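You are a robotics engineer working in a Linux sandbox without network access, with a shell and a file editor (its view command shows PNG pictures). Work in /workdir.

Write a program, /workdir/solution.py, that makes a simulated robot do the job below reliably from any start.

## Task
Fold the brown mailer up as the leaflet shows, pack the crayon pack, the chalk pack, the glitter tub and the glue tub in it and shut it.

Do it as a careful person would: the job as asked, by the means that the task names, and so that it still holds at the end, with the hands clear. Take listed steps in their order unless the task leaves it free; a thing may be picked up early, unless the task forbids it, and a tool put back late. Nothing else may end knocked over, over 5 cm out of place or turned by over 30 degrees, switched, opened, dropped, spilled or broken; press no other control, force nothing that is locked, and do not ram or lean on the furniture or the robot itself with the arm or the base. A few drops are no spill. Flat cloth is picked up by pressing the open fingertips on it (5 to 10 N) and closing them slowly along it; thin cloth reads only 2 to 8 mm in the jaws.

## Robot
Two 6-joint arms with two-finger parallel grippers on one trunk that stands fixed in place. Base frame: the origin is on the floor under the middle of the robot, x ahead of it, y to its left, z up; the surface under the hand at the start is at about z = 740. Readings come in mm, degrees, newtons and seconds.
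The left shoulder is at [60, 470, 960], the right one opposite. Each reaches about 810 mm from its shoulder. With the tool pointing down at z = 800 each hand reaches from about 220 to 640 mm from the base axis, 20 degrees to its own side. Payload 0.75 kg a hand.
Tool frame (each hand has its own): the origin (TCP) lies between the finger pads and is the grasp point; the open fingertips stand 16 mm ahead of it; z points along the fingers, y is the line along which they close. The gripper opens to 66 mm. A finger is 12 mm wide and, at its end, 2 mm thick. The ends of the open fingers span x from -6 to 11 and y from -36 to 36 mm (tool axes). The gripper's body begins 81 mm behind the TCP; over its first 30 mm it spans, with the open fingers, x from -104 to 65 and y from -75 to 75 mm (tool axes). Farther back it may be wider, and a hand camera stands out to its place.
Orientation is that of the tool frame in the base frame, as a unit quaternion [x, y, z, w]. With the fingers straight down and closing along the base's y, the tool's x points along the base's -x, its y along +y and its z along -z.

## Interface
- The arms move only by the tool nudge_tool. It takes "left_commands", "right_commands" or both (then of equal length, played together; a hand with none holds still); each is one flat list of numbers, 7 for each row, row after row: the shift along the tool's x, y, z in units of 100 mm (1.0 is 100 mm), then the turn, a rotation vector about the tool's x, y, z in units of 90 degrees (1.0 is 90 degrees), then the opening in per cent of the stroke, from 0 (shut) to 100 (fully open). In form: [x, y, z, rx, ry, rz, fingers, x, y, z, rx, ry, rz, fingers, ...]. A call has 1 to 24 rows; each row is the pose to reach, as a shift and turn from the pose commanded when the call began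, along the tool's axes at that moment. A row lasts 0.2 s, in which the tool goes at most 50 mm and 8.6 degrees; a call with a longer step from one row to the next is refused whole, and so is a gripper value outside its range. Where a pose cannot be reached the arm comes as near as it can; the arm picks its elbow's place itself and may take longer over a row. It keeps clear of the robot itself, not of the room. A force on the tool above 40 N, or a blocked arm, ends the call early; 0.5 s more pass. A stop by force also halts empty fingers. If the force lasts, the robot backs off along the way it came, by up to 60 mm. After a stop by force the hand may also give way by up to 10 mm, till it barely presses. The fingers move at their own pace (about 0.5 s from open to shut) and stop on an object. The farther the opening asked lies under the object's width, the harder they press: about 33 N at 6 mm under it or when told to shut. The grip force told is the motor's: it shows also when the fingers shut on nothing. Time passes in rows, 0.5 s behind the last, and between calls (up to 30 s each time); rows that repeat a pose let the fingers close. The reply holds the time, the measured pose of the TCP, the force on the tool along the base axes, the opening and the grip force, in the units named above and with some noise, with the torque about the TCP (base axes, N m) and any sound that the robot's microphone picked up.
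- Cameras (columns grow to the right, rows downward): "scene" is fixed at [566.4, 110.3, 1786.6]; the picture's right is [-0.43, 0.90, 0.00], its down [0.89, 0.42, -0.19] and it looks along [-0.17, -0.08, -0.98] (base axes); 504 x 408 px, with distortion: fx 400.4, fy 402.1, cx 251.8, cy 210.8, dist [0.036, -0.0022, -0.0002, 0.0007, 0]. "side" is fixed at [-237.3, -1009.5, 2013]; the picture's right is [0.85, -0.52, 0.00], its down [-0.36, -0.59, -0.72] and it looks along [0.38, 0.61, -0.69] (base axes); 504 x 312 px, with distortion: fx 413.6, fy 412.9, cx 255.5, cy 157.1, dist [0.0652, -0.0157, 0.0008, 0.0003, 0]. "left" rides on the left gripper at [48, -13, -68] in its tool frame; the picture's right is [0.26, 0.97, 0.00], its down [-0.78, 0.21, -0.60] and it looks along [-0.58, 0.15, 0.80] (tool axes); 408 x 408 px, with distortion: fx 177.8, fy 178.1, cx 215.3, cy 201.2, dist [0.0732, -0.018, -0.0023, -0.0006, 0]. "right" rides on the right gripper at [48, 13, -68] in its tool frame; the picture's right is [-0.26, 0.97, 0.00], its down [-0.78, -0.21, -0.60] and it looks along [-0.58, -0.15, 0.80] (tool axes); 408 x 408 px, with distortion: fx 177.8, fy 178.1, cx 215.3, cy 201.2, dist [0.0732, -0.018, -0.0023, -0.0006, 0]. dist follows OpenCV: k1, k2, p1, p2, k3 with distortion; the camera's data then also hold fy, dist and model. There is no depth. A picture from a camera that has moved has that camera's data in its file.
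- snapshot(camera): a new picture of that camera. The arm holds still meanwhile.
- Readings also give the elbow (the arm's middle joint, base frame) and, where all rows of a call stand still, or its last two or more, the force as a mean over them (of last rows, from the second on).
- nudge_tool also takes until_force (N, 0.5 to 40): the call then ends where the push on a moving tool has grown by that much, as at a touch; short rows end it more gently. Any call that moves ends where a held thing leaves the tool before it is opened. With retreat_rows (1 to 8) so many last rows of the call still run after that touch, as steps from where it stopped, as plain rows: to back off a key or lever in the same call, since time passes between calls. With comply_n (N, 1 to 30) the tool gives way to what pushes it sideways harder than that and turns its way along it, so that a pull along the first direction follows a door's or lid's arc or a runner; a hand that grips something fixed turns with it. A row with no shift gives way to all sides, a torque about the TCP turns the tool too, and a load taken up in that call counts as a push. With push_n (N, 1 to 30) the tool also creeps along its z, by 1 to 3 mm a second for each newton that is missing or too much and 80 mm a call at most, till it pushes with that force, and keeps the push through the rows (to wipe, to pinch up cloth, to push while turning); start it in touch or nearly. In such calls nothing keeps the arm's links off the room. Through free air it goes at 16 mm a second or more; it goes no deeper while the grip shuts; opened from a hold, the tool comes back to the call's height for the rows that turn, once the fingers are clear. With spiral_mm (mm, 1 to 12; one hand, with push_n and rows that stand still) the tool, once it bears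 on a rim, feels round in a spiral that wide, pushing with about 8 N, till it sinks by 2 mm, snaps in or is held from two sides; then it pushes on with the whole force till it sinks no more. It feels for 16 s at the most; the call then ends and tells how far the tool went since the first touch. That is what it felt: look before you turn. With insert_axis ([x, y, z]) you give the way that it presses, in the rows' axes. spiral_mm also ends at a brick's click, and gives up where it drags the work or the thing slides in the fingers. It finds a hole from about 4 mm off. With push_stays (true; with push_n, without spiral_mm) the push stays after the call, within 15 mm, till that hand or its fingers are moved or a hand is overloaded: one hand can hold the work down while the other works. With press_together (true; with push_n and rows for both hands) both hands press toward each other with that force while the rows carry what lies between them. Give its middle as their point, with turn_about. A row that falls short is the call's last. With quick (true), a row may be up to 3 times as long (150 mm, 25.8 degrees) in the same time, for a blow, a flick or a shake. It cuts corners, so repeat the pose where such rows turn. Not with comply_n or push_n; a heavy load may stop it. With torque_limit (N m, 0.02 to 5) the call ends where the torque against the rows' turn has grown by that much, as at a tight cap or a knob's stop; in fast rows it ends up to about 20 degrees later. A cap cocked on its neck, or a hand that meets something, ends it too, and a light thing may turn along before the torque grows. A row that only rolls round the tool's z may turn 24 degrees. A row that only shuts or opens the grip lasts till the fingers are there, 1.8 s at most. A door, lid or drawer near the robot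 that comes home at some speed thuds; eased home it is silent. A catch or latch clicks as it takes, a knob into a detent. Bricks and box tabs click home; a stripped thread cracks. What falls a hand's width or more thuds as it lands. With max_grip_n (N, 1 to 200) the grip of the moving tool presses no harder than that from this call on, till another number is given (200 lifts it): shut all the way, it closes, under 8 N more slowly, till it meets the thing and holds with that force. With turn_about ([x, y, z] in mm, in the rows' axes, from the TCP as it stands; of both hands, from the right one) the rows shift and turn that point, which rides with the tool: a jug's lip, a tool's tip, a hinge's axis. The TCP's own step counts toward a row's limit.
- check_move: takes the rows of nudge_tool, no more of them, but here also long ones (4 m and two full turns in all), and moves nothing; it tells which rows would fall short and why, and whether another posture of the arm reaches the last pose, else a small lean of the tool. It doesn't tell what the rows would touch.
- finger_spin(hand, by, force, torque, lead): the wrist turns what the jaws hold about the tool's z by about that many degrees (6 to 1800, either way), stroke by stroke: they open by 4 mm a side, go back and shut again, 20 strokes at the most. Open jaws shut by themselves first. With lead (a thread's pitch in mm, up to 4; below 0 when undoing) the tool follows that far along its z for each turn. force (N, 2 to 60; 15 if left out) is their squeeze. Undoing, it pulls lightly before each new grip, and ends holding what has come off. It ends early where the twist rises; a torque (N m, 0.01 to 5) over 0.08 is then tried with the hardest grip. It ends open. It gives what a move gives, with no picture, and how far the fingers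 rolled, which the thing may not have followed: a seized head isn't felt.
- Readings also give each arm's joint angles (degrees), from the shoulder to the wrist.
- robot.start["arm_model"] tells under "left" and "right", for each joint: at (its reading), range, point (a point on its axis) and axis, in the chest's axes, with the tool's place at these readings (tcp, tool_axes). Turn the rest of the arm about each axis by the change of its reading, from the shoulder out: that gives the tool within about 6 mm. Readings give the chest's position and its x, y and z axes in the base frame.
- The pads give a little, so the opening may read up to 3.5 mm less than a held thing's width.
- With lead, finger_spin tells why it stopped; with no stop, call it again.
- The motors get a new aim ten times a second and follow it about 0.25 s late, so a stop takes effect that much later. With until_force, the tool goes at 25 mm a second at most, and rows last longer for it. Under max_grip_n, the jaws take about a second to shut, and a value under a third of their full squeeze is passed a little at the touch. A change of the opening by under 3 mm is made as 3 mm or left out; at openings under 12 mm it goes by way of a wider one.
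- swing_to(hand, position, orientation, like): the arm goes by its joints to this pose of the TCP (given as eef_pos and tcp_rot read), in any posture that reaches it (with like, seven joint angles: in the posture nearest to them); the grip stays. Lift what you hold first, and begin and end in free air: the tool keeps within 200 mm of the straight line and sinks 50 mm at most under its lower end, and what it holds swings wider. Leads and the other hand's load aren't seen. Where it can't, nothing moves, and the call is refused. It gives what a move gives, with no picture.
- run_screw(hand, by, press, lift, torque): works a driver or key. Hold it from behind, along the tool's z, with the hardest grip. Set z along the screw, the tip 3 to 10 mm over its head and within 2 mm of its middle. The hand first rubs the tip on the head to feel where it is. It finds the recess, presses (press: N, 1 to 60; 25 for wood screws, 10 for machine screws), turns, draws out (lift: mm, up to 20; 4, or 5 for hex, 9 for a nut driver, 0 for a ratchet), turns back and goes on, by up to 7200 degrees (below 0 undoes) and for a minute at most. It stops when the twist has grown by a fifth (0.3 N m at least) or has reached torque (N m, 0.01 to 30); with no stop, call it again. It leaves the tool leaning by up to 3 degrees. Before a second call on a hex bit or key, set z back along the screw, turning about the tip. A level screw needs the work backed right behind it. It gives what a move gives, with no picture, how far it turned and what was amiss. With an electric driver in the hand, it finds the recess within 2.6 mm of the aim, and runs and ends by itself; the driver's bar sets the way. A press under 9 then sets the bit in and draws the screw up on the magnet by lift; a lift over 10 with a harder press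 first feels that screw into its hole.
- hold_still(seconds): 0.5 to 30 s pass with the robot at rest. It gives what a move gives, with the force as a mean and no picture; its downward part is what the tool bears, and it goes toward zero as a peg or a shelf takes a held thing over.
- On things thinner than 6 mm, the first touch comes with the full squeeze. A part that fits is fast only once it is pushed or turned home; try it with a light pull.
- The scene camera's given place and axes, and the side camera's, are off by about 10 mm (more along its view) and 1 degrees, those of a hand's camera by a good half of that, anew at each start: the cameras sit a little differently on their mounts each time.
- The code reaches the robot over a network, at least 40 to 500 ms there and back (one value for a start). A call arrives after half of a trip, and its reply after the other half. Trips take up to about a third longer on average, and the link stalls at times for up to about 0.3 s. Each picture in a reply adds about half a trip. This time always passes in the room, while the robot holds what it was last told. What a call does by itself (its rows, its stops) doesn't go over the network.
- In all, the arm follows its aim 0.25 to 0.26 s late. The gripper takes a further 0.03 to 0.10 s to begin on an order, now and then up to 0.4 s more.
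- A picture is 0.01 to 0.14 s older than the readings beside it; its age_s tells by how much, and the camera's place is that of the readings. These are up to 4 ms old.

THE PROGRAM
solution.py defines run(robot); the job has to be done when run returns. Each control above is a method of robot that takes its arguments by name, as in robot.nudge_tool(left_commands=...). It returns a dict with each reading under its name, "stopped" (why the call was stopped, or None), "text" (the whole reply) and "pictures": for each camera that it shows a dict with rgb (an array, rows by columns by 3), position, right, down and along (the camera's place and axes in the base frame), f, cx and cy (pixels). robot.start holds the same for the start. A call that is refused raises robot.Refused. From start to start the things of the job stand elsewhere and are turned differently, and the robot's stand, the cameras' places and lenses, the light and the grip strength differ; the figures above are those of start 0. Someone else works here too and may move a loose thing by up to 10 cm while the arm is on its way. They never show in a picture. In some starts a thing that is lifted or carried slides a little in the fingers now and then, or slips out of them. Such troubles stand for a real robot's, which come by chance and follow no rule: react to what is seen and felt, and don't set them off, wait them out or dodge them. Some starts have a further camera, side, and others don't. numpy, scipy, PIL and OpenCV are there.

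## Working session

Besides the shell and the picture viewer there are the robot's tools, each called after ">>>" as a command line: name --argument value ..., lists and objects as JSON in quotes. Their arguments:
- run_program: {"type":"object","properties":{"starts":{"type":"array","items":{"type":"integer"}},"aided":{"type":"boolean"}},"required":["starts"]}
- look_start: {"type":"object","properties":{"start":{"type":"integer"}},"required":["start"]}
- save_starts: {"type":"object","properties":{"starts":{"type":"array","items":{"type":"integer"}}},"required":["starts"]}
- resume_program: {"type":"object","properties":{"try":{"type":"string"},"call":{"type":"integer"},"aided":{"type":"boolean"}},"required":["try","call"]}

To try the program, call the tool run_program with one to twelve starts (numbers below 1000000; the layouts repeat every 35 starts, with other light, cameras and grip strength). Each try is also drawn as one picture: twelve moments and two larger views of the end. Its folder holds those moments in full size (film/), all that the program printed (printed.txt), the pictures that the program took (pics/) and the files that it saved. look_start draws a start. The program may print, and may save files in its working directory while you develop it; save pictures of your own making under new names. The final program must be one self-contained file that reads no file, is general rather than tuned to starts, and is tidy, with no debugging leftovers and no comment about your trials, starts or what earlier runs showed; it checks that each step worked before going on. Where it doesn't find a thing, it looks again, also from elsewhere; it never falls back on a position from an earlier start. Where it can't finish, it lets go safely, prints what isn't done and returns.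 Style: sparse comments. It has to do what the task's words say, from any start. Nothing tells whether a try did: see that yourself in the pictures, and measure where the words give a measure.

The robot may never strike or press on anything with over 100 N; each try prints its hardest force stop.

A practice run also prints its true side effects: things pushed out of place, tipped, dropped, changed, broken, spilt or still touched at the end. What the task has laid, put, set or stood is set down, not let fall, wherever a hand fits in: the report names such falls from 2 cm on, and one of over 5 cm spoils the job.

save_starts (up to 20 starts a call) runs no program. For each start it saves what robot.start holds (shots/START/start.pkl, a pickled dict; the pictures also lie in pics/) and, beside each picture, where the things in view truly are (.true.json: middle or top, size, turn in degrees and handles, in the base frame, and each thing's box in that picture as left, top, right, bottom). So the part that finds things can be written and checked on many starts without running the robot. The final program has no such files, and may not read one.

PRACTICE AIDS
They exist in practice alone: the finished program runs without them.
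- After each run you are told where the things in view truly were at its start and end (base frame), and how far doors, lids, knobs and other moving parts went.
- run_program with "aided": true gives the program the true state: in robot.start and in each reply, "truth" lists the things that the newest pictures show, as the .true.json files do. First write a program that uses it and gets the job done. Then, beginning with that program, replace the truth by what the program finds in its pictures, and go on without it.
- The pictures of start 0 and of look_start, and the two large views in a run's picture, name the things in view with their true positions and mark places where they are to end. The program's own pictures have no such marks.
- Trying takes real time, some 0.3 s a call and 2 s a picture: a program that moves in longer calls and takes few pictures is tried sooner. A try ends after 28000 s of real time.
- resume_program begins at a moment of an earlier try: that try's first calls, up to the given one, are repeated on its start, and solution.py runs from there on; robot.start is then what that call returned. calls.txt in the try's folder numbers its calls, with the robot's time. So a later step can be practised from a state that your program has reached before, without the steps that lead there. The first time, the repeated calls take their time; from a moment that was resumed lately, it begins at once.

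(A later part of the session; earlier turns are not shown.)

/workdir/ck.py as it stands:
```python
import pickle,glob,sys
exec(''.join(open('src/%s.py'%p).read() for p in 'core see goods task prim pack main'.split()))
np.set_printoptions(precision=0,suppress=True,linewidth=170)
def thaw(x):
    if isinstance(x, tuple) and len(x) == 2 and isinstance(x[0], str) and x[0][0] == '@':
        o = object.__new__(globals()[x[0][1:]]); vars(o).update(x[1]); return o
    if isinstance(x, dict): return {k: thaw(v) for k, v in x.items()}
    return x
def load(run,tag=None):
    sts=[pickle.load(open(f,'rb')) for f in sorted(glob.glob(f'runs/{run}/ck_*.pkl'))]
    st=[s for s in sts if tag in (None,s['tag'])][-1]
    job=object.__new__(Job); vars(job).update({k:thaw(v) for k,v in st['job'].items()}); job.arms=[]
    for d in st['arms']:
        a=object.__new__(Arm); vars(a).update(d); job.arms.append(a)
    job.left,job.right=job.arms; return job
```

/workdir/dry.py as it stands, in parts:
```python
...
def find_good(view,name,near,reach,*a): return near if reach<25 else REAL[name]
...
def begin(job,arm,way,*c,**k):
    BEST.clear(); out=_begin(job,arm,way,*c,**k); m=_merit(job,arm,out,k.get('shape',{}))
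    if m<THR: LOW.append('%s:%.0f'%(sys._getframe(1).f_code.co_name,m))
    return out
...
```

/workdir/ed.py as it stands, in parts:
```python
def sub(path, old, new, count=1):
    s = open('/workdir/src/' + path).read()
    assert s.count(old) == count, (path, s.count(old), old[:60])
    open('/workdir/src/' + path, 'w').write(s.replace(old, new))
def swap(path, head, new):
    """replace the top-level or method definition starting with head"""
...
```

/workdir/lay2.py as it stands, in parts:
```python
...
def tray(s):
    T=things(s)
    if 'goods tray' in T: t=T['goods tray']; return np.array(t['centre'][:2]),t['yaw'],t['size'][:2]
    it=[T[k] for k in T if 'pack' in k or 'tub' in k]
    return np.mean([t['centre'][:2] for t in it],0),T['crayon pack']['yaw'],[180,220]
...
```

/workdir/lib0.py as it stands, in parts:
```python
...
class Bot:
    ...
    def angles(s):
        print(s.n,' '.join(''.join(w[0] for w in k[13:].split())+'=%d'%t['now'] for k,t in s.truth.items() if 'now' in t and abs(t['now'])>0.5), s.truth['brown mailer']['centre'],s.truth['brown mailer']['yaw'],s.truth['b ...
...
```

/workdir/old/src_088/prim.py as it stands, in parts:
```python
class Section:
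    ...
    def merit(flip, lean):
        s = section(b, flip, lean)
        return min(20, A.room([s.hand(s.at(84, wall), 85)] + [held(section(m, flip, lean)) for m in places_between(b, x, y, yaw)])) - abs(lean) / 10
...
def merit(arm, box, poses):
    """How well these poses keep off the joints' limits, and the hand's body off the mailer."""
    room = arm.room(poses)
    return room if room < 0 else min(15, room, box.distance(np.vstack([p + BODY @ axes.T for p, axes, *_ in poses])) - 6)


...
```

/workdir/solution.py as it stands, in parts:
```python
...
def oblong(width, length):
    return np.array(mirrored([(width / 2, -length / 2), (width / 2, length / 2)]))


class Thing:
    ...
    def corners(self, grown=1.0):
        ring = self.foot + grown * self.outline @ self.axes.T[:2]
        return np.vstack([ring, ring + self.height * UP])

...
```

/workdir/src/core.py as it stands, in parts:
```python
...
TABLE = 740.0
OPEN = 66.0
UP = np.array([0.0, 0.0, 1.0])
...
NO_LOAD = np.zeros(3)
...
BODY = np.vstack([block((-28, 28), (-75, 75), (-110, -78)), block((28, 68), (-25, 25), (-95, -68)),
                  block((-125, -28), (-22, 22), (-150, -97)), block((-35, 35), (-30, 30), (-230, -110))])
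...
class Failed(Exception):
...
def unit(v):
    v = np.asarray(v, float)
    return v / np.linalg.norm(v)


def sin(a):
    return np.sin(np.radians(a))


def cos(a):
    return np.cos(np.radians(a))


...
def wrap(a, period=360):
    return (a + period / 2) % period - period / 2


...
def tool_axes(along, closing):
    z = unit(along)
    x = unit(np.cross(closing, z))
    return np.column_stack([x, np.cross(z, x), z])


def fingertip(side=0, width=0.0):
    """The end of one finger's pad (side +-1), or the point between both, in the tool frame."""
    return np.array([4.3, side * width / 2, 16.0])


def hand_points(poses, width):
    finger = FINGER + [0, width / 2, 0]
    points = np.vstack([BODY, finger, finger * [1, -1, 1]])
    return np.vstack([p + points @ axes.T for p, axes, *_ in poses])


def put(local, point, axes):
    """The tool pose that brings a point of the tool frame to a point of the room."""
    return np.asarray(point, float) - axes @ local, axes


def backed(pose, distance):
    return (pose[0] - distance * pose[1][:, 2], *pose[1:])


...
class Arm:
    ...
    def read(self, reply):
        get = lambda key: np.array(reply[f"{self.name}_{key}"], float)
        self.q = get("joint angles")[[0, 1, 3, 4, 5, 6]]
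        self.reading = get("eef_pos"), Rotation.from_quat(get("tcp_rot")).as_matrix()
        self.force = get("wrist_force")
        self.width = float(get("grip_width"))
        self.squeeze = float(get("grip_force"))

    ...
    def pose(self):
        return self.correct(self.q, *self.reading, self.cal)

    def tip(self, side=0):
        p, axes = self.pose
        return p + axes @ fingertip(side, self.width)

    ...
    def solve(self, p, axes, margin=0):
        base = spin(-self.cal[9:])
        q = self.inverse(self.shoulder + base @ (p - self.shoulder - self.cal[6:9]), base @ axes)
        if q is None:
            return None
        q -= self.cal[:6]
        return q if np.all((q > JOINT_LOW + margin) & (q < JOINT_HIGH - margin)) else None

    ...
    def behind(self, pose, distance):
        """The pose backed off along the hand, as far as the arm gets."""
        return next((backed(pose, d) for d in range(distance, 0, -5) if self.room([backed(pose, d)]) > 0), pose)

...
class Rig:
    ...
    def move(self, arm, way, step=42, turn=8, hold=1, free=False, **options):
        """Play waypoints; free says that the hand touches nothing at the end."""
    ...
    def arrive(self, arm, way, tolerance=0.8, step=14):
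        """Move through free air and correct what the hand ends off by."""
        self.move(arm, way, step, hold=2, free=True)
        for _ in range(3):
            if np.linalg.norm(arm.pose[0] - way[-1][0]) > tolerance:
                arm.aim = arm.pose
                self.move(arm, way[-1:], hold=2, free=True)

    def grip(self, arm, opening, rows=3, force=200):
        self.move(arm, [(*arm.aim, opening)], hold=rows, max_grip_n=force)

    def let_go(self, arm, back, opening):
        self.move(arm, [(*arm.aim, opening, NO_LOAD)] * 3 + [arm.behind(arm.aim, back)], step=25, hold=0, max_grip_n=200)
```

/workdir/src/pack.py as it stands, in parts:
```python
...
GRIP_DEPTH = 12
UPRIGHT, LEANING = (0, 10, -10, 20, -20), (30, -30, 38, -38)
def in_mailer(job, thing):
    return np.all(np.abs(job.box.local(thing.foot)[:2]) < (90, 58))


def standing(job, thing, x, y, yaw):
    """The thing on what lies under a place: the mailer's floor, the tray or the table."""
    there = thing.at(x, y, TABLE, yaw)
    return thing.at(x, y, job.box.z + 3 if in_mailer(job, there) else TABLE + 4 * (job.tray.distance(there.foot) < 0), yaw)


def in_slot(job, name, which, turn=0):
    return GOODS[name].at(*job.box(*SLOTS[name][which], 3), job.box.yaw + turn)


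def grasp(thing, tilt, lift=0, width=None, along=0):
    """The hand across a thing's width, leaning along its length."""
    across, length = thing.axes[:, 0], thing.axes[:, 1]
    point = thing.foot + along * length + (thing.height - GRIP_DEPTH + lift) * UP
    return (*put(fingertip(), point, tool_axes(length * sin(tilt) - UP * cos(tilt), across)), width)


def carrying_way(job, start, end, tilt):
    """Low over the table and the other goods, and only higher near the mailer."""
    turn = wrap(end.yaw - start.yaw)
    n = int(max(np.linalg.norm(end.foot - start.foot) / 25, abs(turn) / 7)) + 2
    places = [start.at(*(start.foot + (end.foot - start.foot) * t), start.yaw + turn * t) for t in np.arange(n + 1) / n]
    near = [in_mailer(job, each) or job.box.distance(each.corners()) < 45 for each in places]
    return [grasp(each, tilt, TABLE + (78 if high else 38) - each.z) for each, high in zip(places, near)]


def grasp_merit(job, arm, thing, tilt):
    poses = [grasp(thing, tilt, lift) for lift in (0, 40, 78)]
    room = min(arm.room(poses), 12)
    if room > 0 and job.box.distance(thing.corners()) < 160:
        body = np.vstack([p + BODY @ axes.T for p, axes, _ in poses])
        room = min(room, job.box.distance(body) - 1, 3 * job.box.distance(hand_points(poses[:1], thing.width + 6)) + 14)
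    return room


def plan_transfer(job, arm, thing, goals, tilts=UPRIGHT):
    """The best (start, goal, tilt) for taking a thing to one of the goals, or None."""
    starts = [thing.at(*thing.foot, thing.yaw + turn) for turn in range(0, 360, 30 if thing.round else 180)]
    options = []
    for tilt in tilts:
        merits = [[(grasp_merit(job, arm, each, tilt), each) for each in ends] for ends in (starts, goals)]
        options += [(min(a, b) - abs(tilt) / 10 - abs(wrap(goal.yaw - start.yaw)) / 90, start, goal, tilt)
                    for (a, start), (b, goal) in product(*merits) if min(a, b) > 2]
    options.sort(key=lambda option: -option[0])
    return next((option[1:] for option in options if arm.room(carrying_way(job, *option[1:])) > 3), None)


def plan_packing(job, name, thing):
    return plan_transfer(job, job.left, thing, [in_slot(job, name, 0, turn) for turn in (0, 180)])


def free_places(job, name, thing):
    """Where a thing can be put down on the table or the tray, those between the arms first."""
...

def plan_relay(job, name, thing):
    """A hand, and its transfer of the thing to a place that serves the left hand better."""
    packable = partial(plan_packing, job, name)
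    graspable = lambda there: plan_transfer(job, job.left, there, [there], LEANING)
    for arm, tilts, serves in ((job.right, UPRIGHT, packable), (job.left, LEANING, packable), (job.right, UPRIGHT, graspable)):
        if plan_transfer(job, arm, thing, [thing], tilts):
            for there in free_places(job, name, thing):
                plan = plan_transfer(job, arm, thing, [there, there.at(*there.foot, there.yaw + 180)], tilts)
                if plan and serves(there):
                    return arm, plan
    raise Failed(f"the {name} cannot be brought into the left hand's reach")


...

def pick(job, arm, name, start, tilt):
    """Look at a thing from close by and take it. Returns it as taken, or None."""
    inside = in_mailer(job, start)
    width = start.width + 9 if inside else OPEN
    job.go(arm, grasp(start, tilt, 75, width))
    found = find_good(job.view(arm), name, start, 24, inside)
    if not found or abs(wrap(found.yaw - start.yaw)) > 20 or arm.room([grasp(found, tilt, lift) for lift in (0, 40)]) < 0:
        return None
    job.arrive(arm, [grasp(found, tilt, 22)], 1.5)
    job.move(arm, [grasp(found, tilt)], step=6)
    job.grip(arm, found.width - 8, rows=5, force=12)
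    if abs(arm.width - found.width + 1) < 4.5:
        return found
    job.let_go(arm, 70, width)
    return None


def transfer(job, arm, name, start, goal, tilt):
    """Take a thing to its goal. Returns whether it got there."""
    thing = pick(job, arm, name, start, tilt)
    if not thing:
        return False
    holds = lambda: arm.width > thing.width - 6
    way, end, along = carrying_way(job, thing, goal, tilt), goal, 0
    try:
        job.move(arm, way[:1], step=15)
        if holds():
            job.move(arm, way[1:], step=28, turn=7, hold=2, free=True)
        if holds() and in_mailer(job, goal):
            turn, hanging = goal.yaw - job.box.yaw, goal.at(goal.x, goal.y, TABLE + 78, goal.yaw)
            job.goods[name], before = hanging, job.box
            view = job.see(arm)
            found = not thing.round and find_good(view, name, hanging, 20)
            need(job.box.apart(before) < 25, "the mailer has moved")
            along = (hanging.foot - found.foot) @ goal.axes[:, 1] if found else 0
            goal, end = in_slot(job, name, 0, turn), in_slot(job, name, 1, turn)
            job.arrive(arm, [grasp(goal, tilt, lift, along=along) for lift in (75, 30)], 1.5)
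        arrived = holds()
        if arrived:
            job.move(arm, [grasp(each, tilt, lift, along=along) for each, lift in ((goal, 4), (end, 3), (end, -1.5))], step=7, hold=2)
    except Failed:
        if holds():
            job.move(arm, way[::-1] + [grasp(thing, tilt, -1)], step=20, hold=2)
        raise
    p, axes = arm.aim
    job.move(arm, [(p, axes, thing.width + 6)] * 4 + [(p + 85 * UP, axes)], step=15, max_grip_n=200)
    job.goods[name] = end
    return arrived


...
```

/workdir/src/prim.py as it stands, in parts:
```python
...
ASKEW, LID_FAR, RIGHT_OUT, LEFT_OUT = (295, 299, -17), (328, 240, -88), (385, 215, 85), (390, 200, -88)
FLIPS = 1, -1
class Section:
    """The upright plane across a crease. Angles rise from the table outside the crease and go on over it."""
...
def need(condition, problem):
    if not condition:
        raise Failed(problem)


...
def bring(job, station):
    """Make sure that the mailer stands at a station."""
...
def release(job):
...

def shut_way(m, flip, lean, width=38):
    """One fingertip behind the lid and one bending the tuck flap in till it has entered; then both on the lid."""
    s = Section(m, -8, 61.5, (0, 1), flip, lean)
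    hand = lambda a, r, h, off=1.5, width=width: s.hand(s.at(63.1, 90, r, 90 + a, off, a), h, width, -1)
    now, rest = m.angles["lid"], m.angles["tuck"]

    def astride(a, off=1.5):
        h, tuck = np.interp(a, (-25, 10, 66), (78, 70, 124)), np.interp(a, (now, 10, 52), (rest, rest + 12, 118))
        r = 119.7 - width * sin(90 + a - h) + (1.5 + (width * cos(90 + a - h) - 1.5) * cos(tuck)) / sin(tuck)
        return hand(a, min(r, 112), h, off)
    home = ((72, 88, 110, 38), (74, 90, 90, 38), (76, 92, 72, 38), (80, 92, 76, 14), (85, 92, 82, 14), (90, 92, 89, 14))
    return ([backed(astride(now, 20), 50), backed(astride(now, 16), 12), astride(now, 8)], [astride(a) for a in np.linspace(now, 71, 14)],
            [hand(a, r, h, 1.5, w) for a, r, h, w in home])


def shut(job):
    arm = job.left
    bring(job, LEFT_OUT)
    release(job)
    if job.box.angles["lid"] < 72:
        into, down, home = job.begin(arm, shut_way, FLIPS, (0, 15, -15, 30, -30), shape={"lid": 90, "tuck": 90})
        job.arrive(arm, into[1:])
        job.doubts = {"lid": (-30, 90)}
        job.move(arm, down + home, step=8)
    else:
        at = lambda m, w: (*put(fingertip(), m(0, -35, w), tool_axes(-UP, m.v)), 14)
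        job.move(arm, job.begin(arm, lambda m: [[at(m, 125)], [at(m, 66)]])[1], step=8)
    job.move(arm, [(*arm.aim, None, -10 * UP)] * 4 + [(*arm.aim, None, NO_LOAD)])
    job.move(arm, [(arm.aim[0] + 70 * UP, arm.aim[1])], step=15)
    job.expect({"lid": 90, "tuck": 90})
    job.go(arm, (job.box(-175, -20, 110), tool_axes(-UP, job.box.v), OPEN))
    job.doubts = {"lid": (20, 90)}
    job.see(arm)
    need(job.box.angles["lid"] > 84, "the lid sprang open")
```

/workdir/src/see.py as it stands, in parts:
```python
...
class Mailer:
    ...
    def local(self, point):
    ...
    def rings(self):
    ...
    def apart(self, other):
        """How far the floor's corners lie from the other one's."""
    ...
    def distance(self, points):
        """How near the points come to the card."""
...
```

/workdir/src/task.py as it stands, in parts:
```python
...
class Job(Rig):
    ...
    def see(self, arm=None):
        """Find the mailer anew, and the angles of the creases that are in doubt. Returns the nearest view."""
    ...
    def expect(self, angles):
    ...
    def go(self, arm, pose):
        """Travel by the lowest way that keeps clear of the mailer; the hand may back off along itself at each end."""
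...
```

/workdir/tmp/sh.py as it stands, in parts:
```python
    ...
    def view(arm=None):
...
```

View /workdir/tmp/a.png

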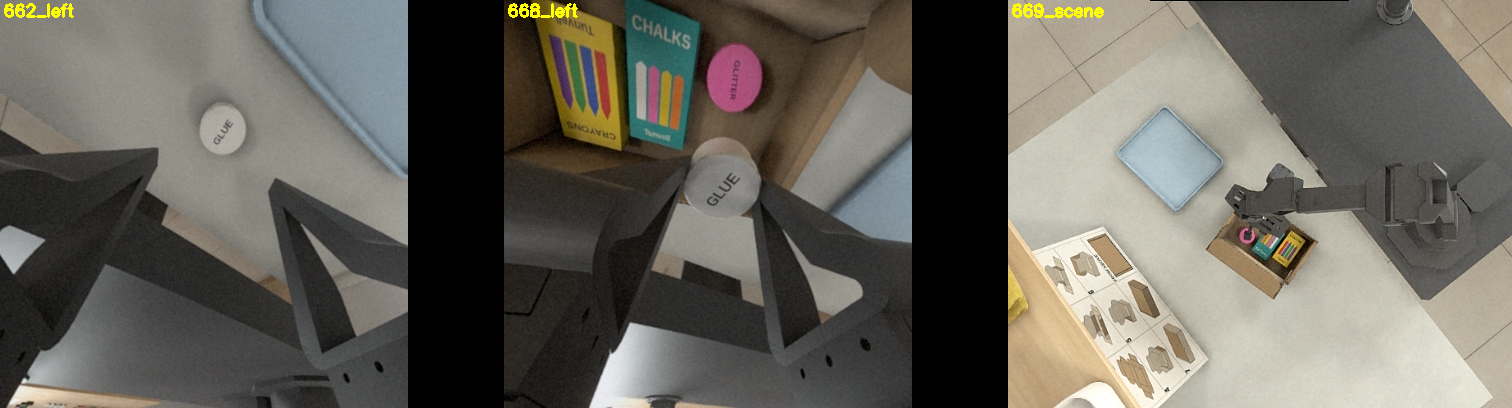

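```bash
cd /workdir; cat ed.py; cat > tmp/e.py <<'E'
exec(open('ed.py').read())
swap('prim.py','def shut_way(','''def shut_way(m, flip, lean):
    """The lid's front corner between the fingertips: they bend the tuck flap in and lead it past the front wall."""
    s = Section(m, -8, 61.5, (0, 1), flip, lean)
    hand = lambda a, r, h, width, off=1.5: s.hand(s.at(63.1, 90, r, 90 + a, off, a), h, width, -1)

    def astride(a, tuck, off=1.5):
        h = max(a + tuck / 2 - 4, np.interp(a, (-25, 10), (78, 72)))
        width = min(76 * cos(tuck / 2) + 3, np.interp(a, (0, 25), (38, OPEN)))
        r = 119.7 - width * sin(90 + a - h) + (1.5 + (width * cos(90 + a - h) - 1.5) * cos(tuck)) / sin(tuck)
        return hand(a, min(r, 112), h, width, off)

    now = m.angles["lid"]
    rest, bend = 100 if now < 15 else m.angles["tuck"] + 8, np.clip(now, 25, 55)
    down = [astride(a, rest) for a in np.linspace(now, bend, 7)] + [astride(bend, tuck) for tuck in np.linspace(rest, 138, 8)]
    down += [astride(a, np.interp(a, (64, 72), (138, 118))) for a in (*np.linspace(bend, 64, 8), 68, 72)]
    home = (73, 88, 110, 38), (74, 90, 90, 38), (76, 92, 72, 38), (80, 92, 76, 14), (85, 92, 82, 14), (90, 92, 89, 14)
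    off = np.interp(now, (0, 25), (12, 1.5))
    return [backed(astride(now, rest, off), 60)], down, [hand(*row) for row in home]
''')
swap('prim.py','def shut(','''def shut(job):
    arm = job.left
    if job.box.angles["lid"] < 10:
        bring(job, LEFT_OUT)
    release(job)
    if job.box.angles["lid"] < 72:
        above, down, home = job.begin(arm, shut_way, FLIPS, (0, 15, -15, 30, -30), shape={"lid": 90, "tuck": 90})
        job.arrive(arm, above, 1.5)
        job.doubts = {"lid": (-30, 90), "tuck": (55, 90)}
        job.move(arm, [backed(above[0], -50)] + down + home, step=8)
    else:
        at = lambda m, w: (*put(fingertip(), m(0, -35, w), tool_axes(-UP, m.v)), 14)
        job.move(arm, job.begin(arm, lambda m: [[at(m, 125)], [at(m, 66)]])[1], step=8)
    job.move(arm, [(*arm.aim, None, -10 * UP)] * 4 + [(*arm.aim, None, NO_LOAD)])
    job.move(arm, [(arm.aim[0] + 70 * UP, arm.aim[1])], step=15)
    job.expect({"lid": 90, "tuck": 90})
    job.go(arm, (job.box(-175, -20, 110), tool_axes(-UP, job.box.v), OPEN))
    job.doubts = {"lid": (20, 90)}
    job.see(arm)
    if job.box.angles["lid"] < 72:
        job.expect({"tuck": 70})
    need(job.box.angles["lid"] > 84, "the lid sprang open")
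''')
E
python3 tmp/e.py; cat > tmp/t.py <<'E'
exec(open('ck.py').read())
np.set_printoptions(precision=1)
job=load('094_start33','packing the glue tub')
for now in (-27,36,51):
  m=Mailer(390,200,-88,{**job.box.angles,'lid':now,'tuck':68}); job.box=m
  print(now,[(f,l,round(job.merit(job.left,shut_way(m,f,l),{"lid":90,"tuck":90}))) for f in FLIPS for l in (0,15,-15,30,-30)])
  if now in (-27,51):
   for part in shut_way(m,1,0):
    for p,a,w,_ in part[::2]: print('  back',m.local(p+a@fingertip(-1,w))[1:],'front',m.local(p+a@fingertip(1,w))[1:],'h %.0f w %.0f'%(np.degrees(np.arctan2(-a[2,2],-a[:,2]@m.v)),w))
E
python3 tmp/t.py
```

```text
def sub(path, old, new, count=1):
    s = open('/workdir/src/' + path).read()
    assert s.count(old) == count, (path, s.count(old), old[:60])
    open('/workdir/src/' + path, 'w').write(s.replace(old, new))
def swap(path, head, new):
    """replace the top-level or method definition starting with head"""
    s = open('/workdir/src/' + path).read(); import re
    assert s.count(head) == 1, (path, s.count(head), head)
    a = s.index(head); ind = len(head) - len(head.lstrip(' '))
    m = re.search(r'\n\n+(?= {0,%d}\S)' % ind, s[a:])
    b = a + m.start() if m else len(s.rstrip('\n'))
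    open('/workdir/src/' + path, 'w').write(s[:a] + new.strip('\n') + s[b:])
-27 [(1, 0, -101), (1, 15, -101), (1, -15, -101), (1, 30, -101), (1, -30, -101), (-1, 0, 14), (-1, 15, -101), (-1, -15, 7), (-1, 30, -101), (-1, -30, -101)]
  back [135.5 217.6] front [ 98.3 225.5] h 78 w 38
  back [113.7 163.7] front [ 76.5 171.6] h 78 w 38
  back [ 81.7 174.3] front [ 44.9 183.9] h 75 w 38
  back [ 50.4 158.1] front [  6.  172.2] h 72 w 47
  back [ 29.3 137.2] front [-20.  153.3] h 72 w 52
  back [ 29.4 137. ] front [-17.7 150.7] h 74 w 49
  back [ 29.2 137.4] front [-13.1 145.5] h 79 w 43
  back [ 29.  137.8] front [ -7.6 141.2] h 85 w 37
  back [ 28.9 138.1] front [ -1.4 138.1] h 90 w 30
  back [ 21.9 134.6] front [ -8.2 131.6] h 96 w 30
  back [  9.1 125.6] front [-19.8 116.9] h 107 w 30
  back [ -1.7 114.3] front [-28.4 100.2] h 118 w 30
  back [-10.1 101.2] front [-33.6  82.2] h 129 w 30
  back [-13.8  90.6] front [-47.5  65.3] h 127 w 42
  back [-22.2  91.8] front [-57.9  78.8] h 110 w 38
  back [-27.4  88.3] front [-63.5 100.1] h 72 w 38
  back [-30.   74.1] front [-43.9  76.1] h 82 w 14
36 [(1, 0, -101), (1, 15, -101), (1, -15, -101), (1, 30, -101), (1, -30, -101), (-1, 0, 15), (-1, 15, 15), (-1, -15, 7), (-1, 30, 3), (-1, -30, -101)]
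51 [(1, 0, -101), (1, 15, -101), (1, -15, -101), (1, 30, -101), (1, -30, -101), (-1, 0, 15), (-1, 15, 15), (-1, -15, 7), (-1, 30, 15), (-1, -30, -101)]
  back [  7.4 174.3] front [-55.2 179.8] h 85 w 63
  back [  2.2 114.5] front [-60.4 120. ] h 85 w 63
  back [  2.2 114.5] front [-60.4 120. ] h 85 w 63
  back [  2.2 114.5] front [-60.4 120. ] h 85 w 63
  back [  2.2 114.5] front [-60.4 120. ] h 85 w 63
  back [  1.8 114.9] front [-57.3 115.5] h 89 w 59
  back [  1.  115.5] front [-49.  108.2] h 98 w 51
  back [  0.5 116. ] front [-38.6 103.9] h 107 w 41
  back [ -0.  116.4] front [-27.2 103.1] h 116 w 30
  back [ -1.7 114.3] front [-28.4 100.2] h 118 w 30
  back [ -4.8 110.1] front [-30.5  94.3] h 122 w 30
  back [ -7.6 105.8] front [-32.3  88.3] h 125 w 30
  back [-10.1 101.2] front [-33.6  82.2] h 129 w 30
  back [-13.8  90.6] front [-47.5  65.3] h 127 w 42
  back [-22.2  91.8] front [-57.9  78.8] h 110 w 38
  back [-27.4  88.3] front [-63.5 100.1] h 72 w 38
  back [-30.   74.1] front [-43.9  76.1] h 82 w 14
```

```bash
cd /workdir; sed -i 's/width = min(76 \* cos(tuck/width = min(70 * cos(tuck/' src/prim.py; awk '/CKPT packing the crayon/{f=1} f' runs/094_start12/log.txt | head -24 | cut -c1-170; cat > tmp/t.py <<'E'
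exec(open('ck.py').read())
np.set_printoptions(precision=1)
job=load('094_start12','packing the crayon pack')
print(job.box.x,job.box.y,job.box.yaw,job.tray.foot,job.tray.yaw,{k:(t.x,t.y,t.yaw) for k,t in job.goods.items()})
name='chalk pack'; thing=standing(job,job.goods[name],331,-209,-45); job.goods[name]=thing
for arm in job.arms:
  for turn in (0,180):
    print(arm.name,turn,[round(grasp_merit(job,arm,thing.at(*thing.foot,thing.yaw+turn),t)) for t in UPRIGHT+LEANING], arm.solve(*grasp(thing.at(*thing.foot,thing.yaw+turn),0)[:2],-30))
print(plan_transfer(job,job.right,thing,[thing]))
n=0
for there in free_places(job,name,thing):
    plan=plan_transfer(job,job.right,thing,[there,there.at(*there.foot,there.yaw+180)])
    print(there.foot,there.yaw,bool(plan),bool(plan_packing(job,name,there)),[round(grasp_merit(job,job.right,there.at(*there.foot,there.yaw+t),0)) for t in (0,180)])
    n+=1
    if n>25: break
E
python3 tmp/t.py
```

```text
CKPT packing the crayon pack | call 452 t 1037 real 1582
456 seek (393 197 -89) d -0 5 0.5 z0.0  | 1.00
  find chalk s (330 -206 -45) d 3 7 0 1 
  find glitt s (457 -188 0) d 3 9 0 0 
  find glue  s (399 -135 0) d 2 6 0 0 
FAILED 456 packing the chalk pack : the chalk pack cannot be brought into the left hand's reach ['pack', 'plan_relay']
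462 T  (393 197 -89) d -0 5 0.5 z0.0 
463 run (393 197 -89) d -0 5 0.4 z0.0  | 1.00
466 seek (393 197 -89) d -0 5 0.5 z0.0  | 1.00
  find chalk s (330 -206 -45) d 3 7 0 1 
  find glitt s (457 -188 0) d 3 9 0 0 
  find glue  s (400 -135 0) d 3 6 0 0 
FAILED 466 packing the chalk pack : the chalk pack cannot be brought into the left hand's reach ['pack', 'plan_relay']
472 T  (393 197 -89) d -0 5 0.5 z0.0 
473 run (393 197 -89) d -0 5 0.5 z0.0  | 1.00
476 seek (393 197 -89) d -0 5 0.5 z0.0  | 1.00
  find chalk s (330 -206 -45) d 3 7 0 1 
  find glitt s (457 -188 0) d 3 9 0 0 
  find glue  s (400 -135 0) d 3 6 0 0 
FAILED 476 packing the chalk pack : the chalk pack cannot be brought into the left hand's reach ['pack', 'plan_relay']
478 T  (393 197 -89) d -0 5 0.5 z0.0 
389.55718193573836 199.99204939609962 -88.2599260348718 [ 388. -202.  740.] 136 {'crayon pack': (np.float64(392.2192619324877), np.float64(244.09322092351945), np.float64(-88.2599260348718)), 'chalk pack': (np.float64(331.0), np.float64(-209.0), np.int64(-45)), 'glitter tub': (np.float64(458.0), np.float64(-190.0), np.int64(0)), 'glue tub': (np.float64(401.0), np.float64(-137.0), np.int64(0))}
left 0 [-1, -1, -1, -1, -1, -1, -1, -1, -1] None
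left 180 [-1, -1, -1, -1, -1, -1, -1, -1, -1] None
right 0 [-1, -1, -1, -1, -1, -1, -1, -1, -1] [ 41.1  25.4 116.8   3.3  40.2 182.1]
right 180 [12, 12, 12, 12, 5, 12, -1, 12, -1] [ 41.2  26.4 114.7   3.3  41.2   2.1]
None
[290.   0. 740.] 90 True True [12, 12]
[290.   0. 740.] 0 True True [12, 12]
[290.   0. 740.] 135 True True [12, 12]
[290.   0. 740.] 45 True True [12, 12]
[310.   0. 740.] 90 True True [12, 12]
[310.   0. 740.] 0 True True [12, 12]
[310.   0. 740.] 135 True True [12, 11]
[310.   0. 740.] 45 True True [12, 12]
[290. -20. 740.] 90 True True [12, 12]
[290. -20. 740.] 0 True True [12, 12]
[290. -20. 740.] 135 True True [12, 12]
[290. -20. 740.] 45 True True [12, 12]
[290.  20. 740.] 90 True True [12, 12]
[290.  20. 740.] 45 True True [12, 12]
[330.   0. 740.] 90 True True [12, 12]
[330.   0. 740.] 0 True True [12, 12]
[330.   0. 740.] 135 True True [12, 9]
[330.   0. 740.] 45 True True [12, 12]
[310. -20. 740.] 90 True True [12, 12]
[310. -20. 740.] 0 True True [12, 12]
[310. -20. 740.] 135 True True [12, 10]
[310. -20. 740.] 45 True True [12, 12]
[310.  20. 740.] 90 True True [12, 12]
[350.   0. 740.] 90 True True [12, 12]
[350.   0. 740.] 0 True True [12, 12]
[350.   0. 740.] 135 True True [5, 8]
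```

```bash
cd /workdir; for s in 14 33; do echo "== $s"; awk '/CKPT the left wing/{f=1} /CKPT packing the glue/{f=0} f' runs/094_start$s/log.txt | grep -v "find gl" | cut -c1-130 | head -64; done
```

```text
== 14
CKPT the left wing | call 441 t 980 real 1548
447 seek (391 204 -89) d -2 2 0.5 z0.0 tf=67 lwt=90 liw=90 llw=93  | 1.00
  find crayo s (457 -44 82) d -3 3 -4 0 
  find chalk s (444 -124 78) d -1 1 -4 1 
  find crayo r (458 -43 262) d -2 4 0 0 
  find crayo l (457 -48 259) d -3 1 0 1 
466 seek (391 204 -89) d -2 2 0.5 z0.0  | 1.00
  find crayo s (454 -46 259) d -6 3 0 1 
  find chalk s (443 -123 78) d -2 2 0 1 
  find crayo r (458 -46 259) d -2 3 0 1 
  find crayo l (453 -46 259) d -4 -0 0 1 
492 transfer (397 255 -79) d -5 3 0.9 z0.7  | 1.00 1.00
  find crayo l (392 249 -91) d -6 -1 -7 -2 1
FAILED 494 packing the crayon pack : the mailer has moved ['pack', 'transfer', 'need']
501 T  (397 255 -79) d -5 3 0.9 z0.7 
502 run (397 255 -79) d -3 3 0.6 z0.0  | 1.00
505 seek (397 255 -79) d -3 3 0.4 z0.0  | 1.00
  find crayo s None [450.0, -44.0, 753.0] 
  find crayo s None [450.0, -44.0, 753.0] 
  find crayo s (447 -42 79) d -3 2 -4 0 
  find chalk s (441 -119 78) d -2 2 0 0 
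  find crayo l (447 -44 259) d -3 0 0 0 
518 transfer (391 282 -76) d -4 1 0.4 z0.5  | 1.00 0.99
  find crayo l (391 298 -79) d -9 -2 -8 -1 1
FAILED 520 packing the crayon pack : the mailer has moved ['pack', 'transfer', 'need']
527 T  (391 282 -76) d -4 1 0.4 z0.5 
528 run (391 282 -76) d -3 2 0.1 z0.0  | 1.00
531 seek (391 282 -76) d -3 3 0.0 z0.0  | 1.00
  find crayo s None [446.0, -41.0, 753.0] 
  find crayo s None [446.0, -41.0, 753.0] 
  find crayo s (442 -39 80) d -4 2 -4 0 
  find chalk s (440 -116 80) d -2 2 0 1 
  find crayo l (443 -40 260) d -3 1 0 0 
544 transfer (391 282 -76) d -2 1 0.3 z2.9  | 0.99 0.99
  find crayo l (381 326 -76) d -9 -2 -8 0 1
  find crayo l (382 328 -76) d -5 1 3 0 
CKPT packing the crayon pack | call 549 t 1238 real 1814
553 seek (391 282 -76) d -3 3 0.0 z0.0  | 1.00
  find chalk s (440 -116 80) d -2 2 0 1 
  find chalk r (440 -115 79) d -2 3 0 0 
  find chalk l (289 58 316) d -3 1 0 1 
577 transfer (391 282 -76) d -4 2 0.2 z1.4  | 0.58 1.00
  find chalk l (407 277 -71) d 2 3 6 4 1
  find chalk l (377 285 -76) d -6 0 1 1 
CKPT packing the chalk pack | call 583 t 1317 real 1901
587 seek (389 289 -76) d -2 2 -0.4 z0.0  | 1.00
598 transfer (389 289 -76) d -3 1 -0.2 z2.1  | 1.00 0.97
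CKPT packing the glitter tub | call 603 t 1360 real 1944
607 seek (389 289 -76) d -2 2 -0.4 z0.0  | 1.00
617 transfer (389 289 -76) d -3 1 -0.1 z0.4  | 0.99 1.00
== 33
CKPT the left wing | call 493 t 1048 real 1664
499 seek (386 205 -87) d -5 -1 0.0 z0.0 tf=67 lwt=88 liw=91 llw=93  | 1.00
  find crayo s (412 -14 11) d -1 3 -4 0 
  find chalk s (492 -4 8) d 0 1 -4 2 
  find crayo l (415 -18 11) d 2 -1 0 0 
510 transfer (390 212 -85) d -2 1 0.2 z0.3  | 1.00 1.00
  find crayo l (400 254 92) d 15 4 -7 -1 1
  find crayo l (377 261 94) d 7 1 0 0 
CKPT packing the crayon pack | call 516 t 1103 real 1727
519 seek (387 215 -86) d -4 -0 0.1 z0.0  | 1.00
  find chalk s (492 -3 8) d 0 3 0 2 
  find chalk l (495 -8 6) d 3 -2 0 0 
530 transfer (385 257 -73) d 1 -1 0.5 z-1.5 l=-25  | 0.99 1.00
  find chalk l (401 205 93) d 12 4 -5 -1 1
FAILED 531 packing the chalk pack : the mailer has moved ['pack', 'transfer', 'need']
538 T  (385 257 -73) d 1 -1 0.5 z-1.5 
539 run (385 257 -73) d -1 1 -0.0 z0.0  | 1.00
542 seek (385 257 -73) d -0 1 0.1 z0.0  | 1.00
  find chalk s None [491.0, -7.0, 753.0] 
  find chalk s None [491.0, -7.0, 753.0] 
  find chalk s (491 -6 8) d 0 1 -4 2 
  find chalk r (491 -4 7) d 0 3 0 1 
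  find chalk l (292 -3 90) d 3 -1 0 0 
570 transfer (385 257 -73) d -2 -1 0.2 z0.6  | 1.00 1.00
  find chalk l (392 246 -72) d -2 -1 -1 1 1
  find chalk l (385 262 -74) d -3 -1 1 -1 
CKPT packing the chalk pack | call 576 t 1230 real 1865
580 seek (384 262 -73) d -0 -0 0.2 z0.0  | 1.00
605 transfer (384 262 -73) d -2 -3 0.7 z-1.3  | 1.00 1.00
CKPT packing the glitter tub | call 612 t 1313 real 1945
616 seek (384 261 -73) d -1 1 0.1 z0.0  | 1.00
641 transfer (384 261 -73) d -2 -2 0.4 z-1.5  | 1.00 1.00
```

```bash
cd /workdir; cat > tmp/e.py <<'E'
exec(open('ed.py').read())
sub('core.py','if self.room([backed(pose, d)]) > 0), pose)','if self.room([backed(pose, d)]) > 2), pose)')
swap('pack.py','def grasp(','''def grasp(thing, tilt, lift=0, width=None):
    """The hand across a thing's width, leaning along its length."""
    across, length = thing.axes[:, 0], thing.axes[:, 1]
    point = thing.foot + (thing.height - GRIP_DEPTH + lift) * UP
    return (*put(fingertip(), point, tool_axes(length * sin(tilt) - UP * cos(tilt), across)), width)


def finger_gap(job, thing):
    """The free width beside a thing where the fingers come down."""
    sides = (thing.foot + oblong(thing.width, 16) @ thing.axes.T[:2]) * [1, 1, 0]
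    others = [other.distance(sides) for other in job.goods.values() if other.distance(thing.foot * [1, 1, 0]) > 0]
    return min(others + [abs(job.tray.distance(side)) for side in sides])
''')
swap('pack.py','def carrying_way(','''def carrying_way(job, arm, start, end, tilt):
    """The roomiest way, low over the table, higher near the mailer and round the front of its lid, with its merit."""
    box, turn, best = job.box, wrap(end.yaw - start.yaw), (-np.inf, None)
    (u0, v0, _), (u1, v1, _) = box.local(start.foot), box.local(end.foot)
    lid = np.array([point for point in np.vstack(box.rings()) if point[2] > TABLE + 72])
    for bends in ([], [(np.clip(u0, -170, 170), -35), (u1, -35)], [(u0, -35), (u1, -35)]):
        line = np.array([box(u, v) for u, v in ((u0, v0), *bends, (u1, v1))])
        run = np.r_[0, np.cumsum(np.linalg.norm(np.diff(line, axis=0), axis=1))]
        places = [start.at(*(np.interp(t * run[-1], run, line[:, i]) for i in (0, 1)), TABLE + 38, start.yaw + turn * t)
                  for t in np.linspace(0, 1, int(max(run[-1] / 22, abs(turn) / 7)) + 3)]
        near = lambda each: in_mailer(job, each) or box.distance(each.corners()) < 60
        places = [each.at(each.x, each.y, TABLE + 78, each.yaw) if near(each) else each for each in places]
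        way = [grasp(each, tilt) for each in places]
        gap = min(box.distance(hand_points(way[1:-1], start.width)), *(each.distance(lid) for each in places[1:-1]))
        merit = min(arm.room(way), gap / 2, 8)
        if merit > best[0] + 0.5:
            best = merit, way
    return best
''')
swap('pack.py','def grasp_merit(','''def grasp_merit(job, arm, thing, tilt):
    poses = [grasp(thing, tilt, lift) for lift in (0, 40, 78)]
    farther = poses[0][0] + 10 * unit(thing.foot - arm.shoulder), poses[0][1]
    room = min(arm.room([farther] + poses), 12)
    if room > 0 and job.box.distance(thing.corners()) < 160:
        body = np.vstack([p + BODY @ axes.T for p, axes, _ in poses])
        room = min(room, job.box.distance(body) - 1, 3 * job.box.distance(hand_points(poses[:1], thing.width + 6)) + 14)
    return room


def grasps(job, arm, thing, tilt, every=180):
    """A thing's turns that the hand can take it in, with their merits."""
    turned = [thing.at(*thing.foot, thing.yaw + turn) for turn in range(0, 360, every if thing.round else 180)]
    return [(merit, each) for each in turned for merit in [grasp_merit(job, arm, each, tilt)] if merit > 2]
''')
swap('pack.py','def plan_transfer(','''def plan_transfer(job, arm, thing, place, tilts=UPRIGHT):
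    """The best (start, goal, tilt) for taking a thing to a place, or None."""
    options = [(min(a, b) + min(finger_gap(job, start), 18) / 2 - abs(tilt) / 10 - abs(wrap(goal.yaw - start.yaw)) / 90, start, goal, tilt)
               for tilt in tilts for (a, start), (b, goal) in product(grasps(job, arm, thing, tilt, 30), grasps(job, arm, place, tilt))]
    options.sort(key=lambda option: -option[0])
    return next((option[1:] for option in options if carrying_way(job, arm, *option[1:])[0] > 3), None)
''')
swap('pack.py','def plan_packing(','''def plan_packing(job, name, thing):
    return plan_transfer(job, job.left, thing, in_slot(job, name, 0))
''')
swap('pack.py','def plan_relay(','''def plan_relay(job, name, thing):
    """A hand, and its transfer of the thing to a place that serves the left hand better."""
    takes = lambda arm, tilts, there: any(grasps(job, arm, there, tilt, 30) for tilt in tilts)
    packable, nearer = partial(plan_packing, job, name), partial(takes, job.left, LEANING)
    for arm, tilts, serves in ((job.right, UPRIGHT, packable), (job.left, LEANING, packable), (job.right, UPRIGHT, nearer)):
        for there in free_places(job, name, thing) if takes(arm, tilts, thing) else ():
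            plan = plan_transfer(job, arm, thing, there, tilts)
            if plan and serves(there):
                return arm, plan
    raise Failed(f"the {name} cannot be brought into the left hand's reach")
''')
swap('pack.py','def pick(','''def pick(job, arm, name, thing, tilt):
    """Close in on a thing, look by look, and take it. Returns it as taken, or None."""
    inside = in_mailer(job, thing)
    width = min(OPEN, thing.width + (9 if inside else np.clip(2 * finger_gap(job, thing) - 16, 7, 28)))
    job.go(arm, grasp(thing, tilt, 75, width))
    for reach, lift in ((24, 24), (9, 0)):
        found = find_good(job.view(arm), name, thing, reach, inside)
        if not found or abs(wrap(found.yaw - thing.yaw)) > 20 or arm.room([grasp(found, tilt, each) for each in (0, 40)]) < 0:
            break
        thing = found
        if lift:
            job.arrive(arm, [grasp(thing, tilt, lift)], 1.5)
            continue
        job.move(arm, [grasp(thing, tilt, each) for each in (18, 0)], step=6, hold=2)
        if (arm.pose[0] - arm.aim[0])[2] < 7.5:
            job.grip(arm, thing.width - 8, rows=5, force=12)
            if abs(arm.width - thing.width + 1) < 4.5:
                return thing
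    job.let_go(arm, 60, width)
    return None
''')
swap('pack.py','def transfer(','''def transfer(job, arm, name, start, goal, tilt):
    """Take a thing to its goal. Returns whether it got there."""
    thing = pick(job, arm, name, start, tilt)
    if not thing:
        return False
    holds = lambda: arm.width > thing.width - 6
    way, end = carrying_way(job, arm, thing, goal, tilt)[1], goal
    try:
        job.move(arm, way[:1], step=15)
        if holds():
            job.move(arm, way[1:], step=28, turn=7, hold=2, free=True)
        if holds() and in_mailer(job, goal):
            turn, before = goal.yaw - job.box.yaw, job.box
            job.goods[name] = goal.at(*arm.tip() + (GRIP_DEPTH - goal.height) * UP, goal.yaw)
            job.see(arm)
            need(job.box.apart(before) < 25, "the mailer has moved")
            goal, end = in_slot(job, name, 0, turn), in_slot(job, name, 1, turn)
            job.arrive(arm, [grasp(goal, tilt, lift) for lift in (75, 30)], 1.5)
        arrived = holds()
        if arrived:
            job.move(arm, [grasp(each, tilt, lift) for each, lift in ((goal, 4), (end, 3), (end, -1.5))], step=7, hold=2)
    except Failed:
        if holds():
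            job.move(arm, way[::-1] + [grasp(thing, tilt, -1)], step=20, hold=2)
            job.goods[name] = thing
        raise
    p, axes = arm.aim
    job.move(arm, [(p, axes, thing.width + 6)] * 4 + [(p + 85 * UP, axes)], step=15, max_grip_n=200)
    job.goods[name] = end
    return arrived
''')
E
python3 tmp/e.py; nproc; time (seq 0 34 | xargs -P 8 -n 1 python3 dry.py pack 2>&1 | grep " t [0-9]* calls" | sort -n | cut -c1-230)
```

```text
2
0 t 271 calls 104 looks 16 [] [] crar(290 0 90 t0) cra t10 char(290 0 90 t0) cha t10 glir(290 0 -90 t0) gli t10 glur(290 0 -90 t0) glu t0
1 t 266 calls 101 looks 16 [] [] crar(290 0 90 t0) cra t10 char(290 0 90 t0) cha t10 glir(290 0 90 t0) gli t10 glur(290 0 90 t0) glu t0
2 t 270 calls 104 looks 16 [] [] crar(290 0 -90 t0) cra t10 char(290 0 90 t0) cha t10 glir(290 0 -90 t0) gli t10 glur(290 0 90 t0) glu t0
3 t 270 calls 103 looks 16 [] [] crar(290 0 90 t0) cra t10 char(290 0 90 t0) cha t10 glir(290 0 -90 t0) gli t10 glur(290 0 -90 t0) glu t0
4 t 244 calls 93 looks 16 [] [] crar(290 0 90 t0) cra t10 char(290 0 90 t0) cha t10 glir(290 0 -90 t0) gli t10 glu t20
5 t 274 calls 104 looks 16 [] [] crar(290 0 90 t-10) cra t10 char(290 0 -90 t0) cha t10 glir(290 0 -90 t0) gli t10 glur(290 0 -90 t0) glu t0
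6 t 274 calls 104 looks 16 [] [] crar(290 0 -90 t0) cra t10 char(290 0 -90 t0) cha t10 glir(290 0 -90 t0) gli t10 glur(290 0 -90 t0) glu t0
7 t 266 calls 101 looks 16 [] [] crar(290 0 90 t0) cra t10 char(290 0 90 t0) cha t10 glir(290 0 90 t0) gli t10 glur(290 0 90 t0) glu t0
8 t 266 calls 101 looks 16 [] [] crar(290 0 90 t0) cra t10 char(290 0 90 t0) cha t10 glir(290 0 90 t0) gli t10 glur(290 0 90 t0) glu t0
9 t 266 calls 102 looks 16 [] [] crar(290 0 90 t0) cra t10 char(290 0 90 t0) cha t10 glir(290 0 90 t0) gli t10 glur(290 0 90 t0) glu t0
10 t 268 calls 104 looks 16 [] [] crar(290 0 90 t0) cra t10 char(290 0 90 t0) cha t10 glir(290 0 -90 t0) gli t10 glur(290 0 -90 t0) glu t0
11 t 266 calls 101 looks 16 [] [] crar(290 0 90 t0) cra t10 char(290 0 90 t0) cha t10 glir(290 0 90 t0) gli t10 glur(290 0 90 t0) glu t0
12 t 267 calls 103 looks 16 [] [] crar(290 0 90 t0) cra t10 char(290 0 90 t0) cha t10 glir(290 0 -90 t0) gli t10 glur(290 0 -90 t0) glu t0
13 t 266 calls 101 looks 16 [] [] crar(290 0 90 t0) cra t10 char(290 0 90 t0) cha t10 glir(290 0 90 t0) gli t10 glur(290 0 90 t0) glu t0
14 t 246 calls 96 looks 17 [] [] cral(290 400 -180 t-38) cra t10 char(430 -60 0 t0) chal(290 380 0 t-30) cha t10 gli t20 glu t20
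15 t 268 calls 103 looks 16 [] [] crar(290 0 90 t0) cra t10 char(290 0 90 t0) cha t10 glir(290 0 -90 t0) gli t10 glur(290 0 -90 t0) glu t0
16 t 268 calls 102 looks 16 [] [] crar(290 0 90 t0) cra t10 char(290 0 90 t0) cha t10 glir(290 0 90 t0) gli t10 glur(290 0 90 t0) glu t0
17 t 247 calls 94 looks 16 [] [] crar(290 0 0 t10) cra t10 char(290 0 0 t20) cha t10 gli t20 glur(290 0 90 t0) glu t0
18 t 268 calls 104 looks 16 [] [] crar(290 0 90 t0) cra t10 char(290 0 90 t0) cha t10 glir(290 0 -90 t0) gli t10 glur(290 0 -90 t0) glu t0
19 t 264 calls 101 looks 16 [] [] crar(290 0 90 t0) cra t10 char(290 0 90 t0) cha t10 glir(290 0 90 t0) gli t10 glur(290 0 90 t0) glu t0
20 t 271 calls 103 looks 16 [] [] crar(290 0 90 t0) cra t10 char(290 0 90 t0) cha t10 glir(290 0 -90 t0) gli t10 glur(290 0 -90 t0) glu t0
21 t 265 calls 101 looks 16 [] [] crar(290 0 90 t0) cra t10 char(290 0 90 t0) cha t10 glir(290 0 90 t0) gli t10 glur(290 0 90 t0) glu t0
22 t 269 calls 104 looks 16 [] [] crar(290 0 90 t0) cra t10 char(290 0 90 t0) cha t10 glir(290 0 -90 t0) gli t10 glur(290 0 -90 t0) glu t0
23 t 246 calls 93 looks 16 [] [] crar(290 0 135 t0) cra t0 char(290 0 135 t0) cha t0 glir(290 20 -90 t0) gli t20 glu t-20
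24 t 264 calls 101 looks 16 [] [] crar(290 0 90 t0) cra t10 char(290 0 90 t0) cha t10 glir(290 0 90 t0) gli t10 glur(290 0 90 t0) glu t0
25 t 268 calls 101 looks 16 [] [] crar(290 0 90 t0) cra t10 char(290 0 90 t0) cha t10 glir(290 0 90 t0) gli t10 glur(290 0 90 t-10) glu t0
26 t 266 calls 104 looks 16 [] [] crar(300 -56 12 t0) cra t0 char(330 -40 90 t0) cha t0 glir(290 -40 90 t0) gli t10 glur(290 -40 90 t0) glu t0
27 t 274 calls 104 looks 16 [] [] crar(290 0 -90 t0) cra t10 char(290 0 -90 t0) cha t10 glir(290 0 -90 t0) gli t10 glur(290 0 -90 t0) glu t0
28 t 270 calls 104 looks 16 [] [] crar(290 0 90 t0) cra t10 char(290 0 90 t0) cha t10 glir(290 0 -90 t0) gli t10 glur(290 0 -90 t0) glu t0
29 t 264 calls 102 looks 16 [] [] crar(290 0 90 t0) cra t10 char(290 0 90 t0) cha t10 glir(290 0 90 t0) gli t10 glur(290 0 90 t0) glu t0
30 t 269 calls 103 looks 16 [] [] crar(290 0 90 t0) cra t10 char(290 0 90 t0) cha t10 glir(290 0 -90 t0) gli t10 glur(290 0 -90 t0) glu t0
31 t 265 calls 101 looks 16 [] [] crar(290 0 90 t0) cra t10 char(290 0 90 t0) cha t10 glir(290 0 90 t0) gli t10 glur(290 0 90 t0) glu t0
32 t 276 calls 105 looks 16 [] [] crar(290 0 -90 t-20) cra t10 char(290 0 90 t-10) cha t10 glir(290 0 -90 t0) gli t10 glur(290 0 -90 t0) glu t0
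33 t 73 calls 29 looks 4 [] ["FAIL packing the chalk pack: the chalk pack cannot be brought into the left hand's reach ['pack', 'plan_relay']"] crar(290 0 90 t10) cra t10
34 t 264 calls 102 looks 16 [] [] crar(290 0 90 t0) cra t10 char(290 0 90 t0) cha t10 glir(290 0 90 t0) gli t10 glur(290 0 90 t0) glu t0
real	3m53.510s
user	6m34.520s
sys	0m3.335s
```

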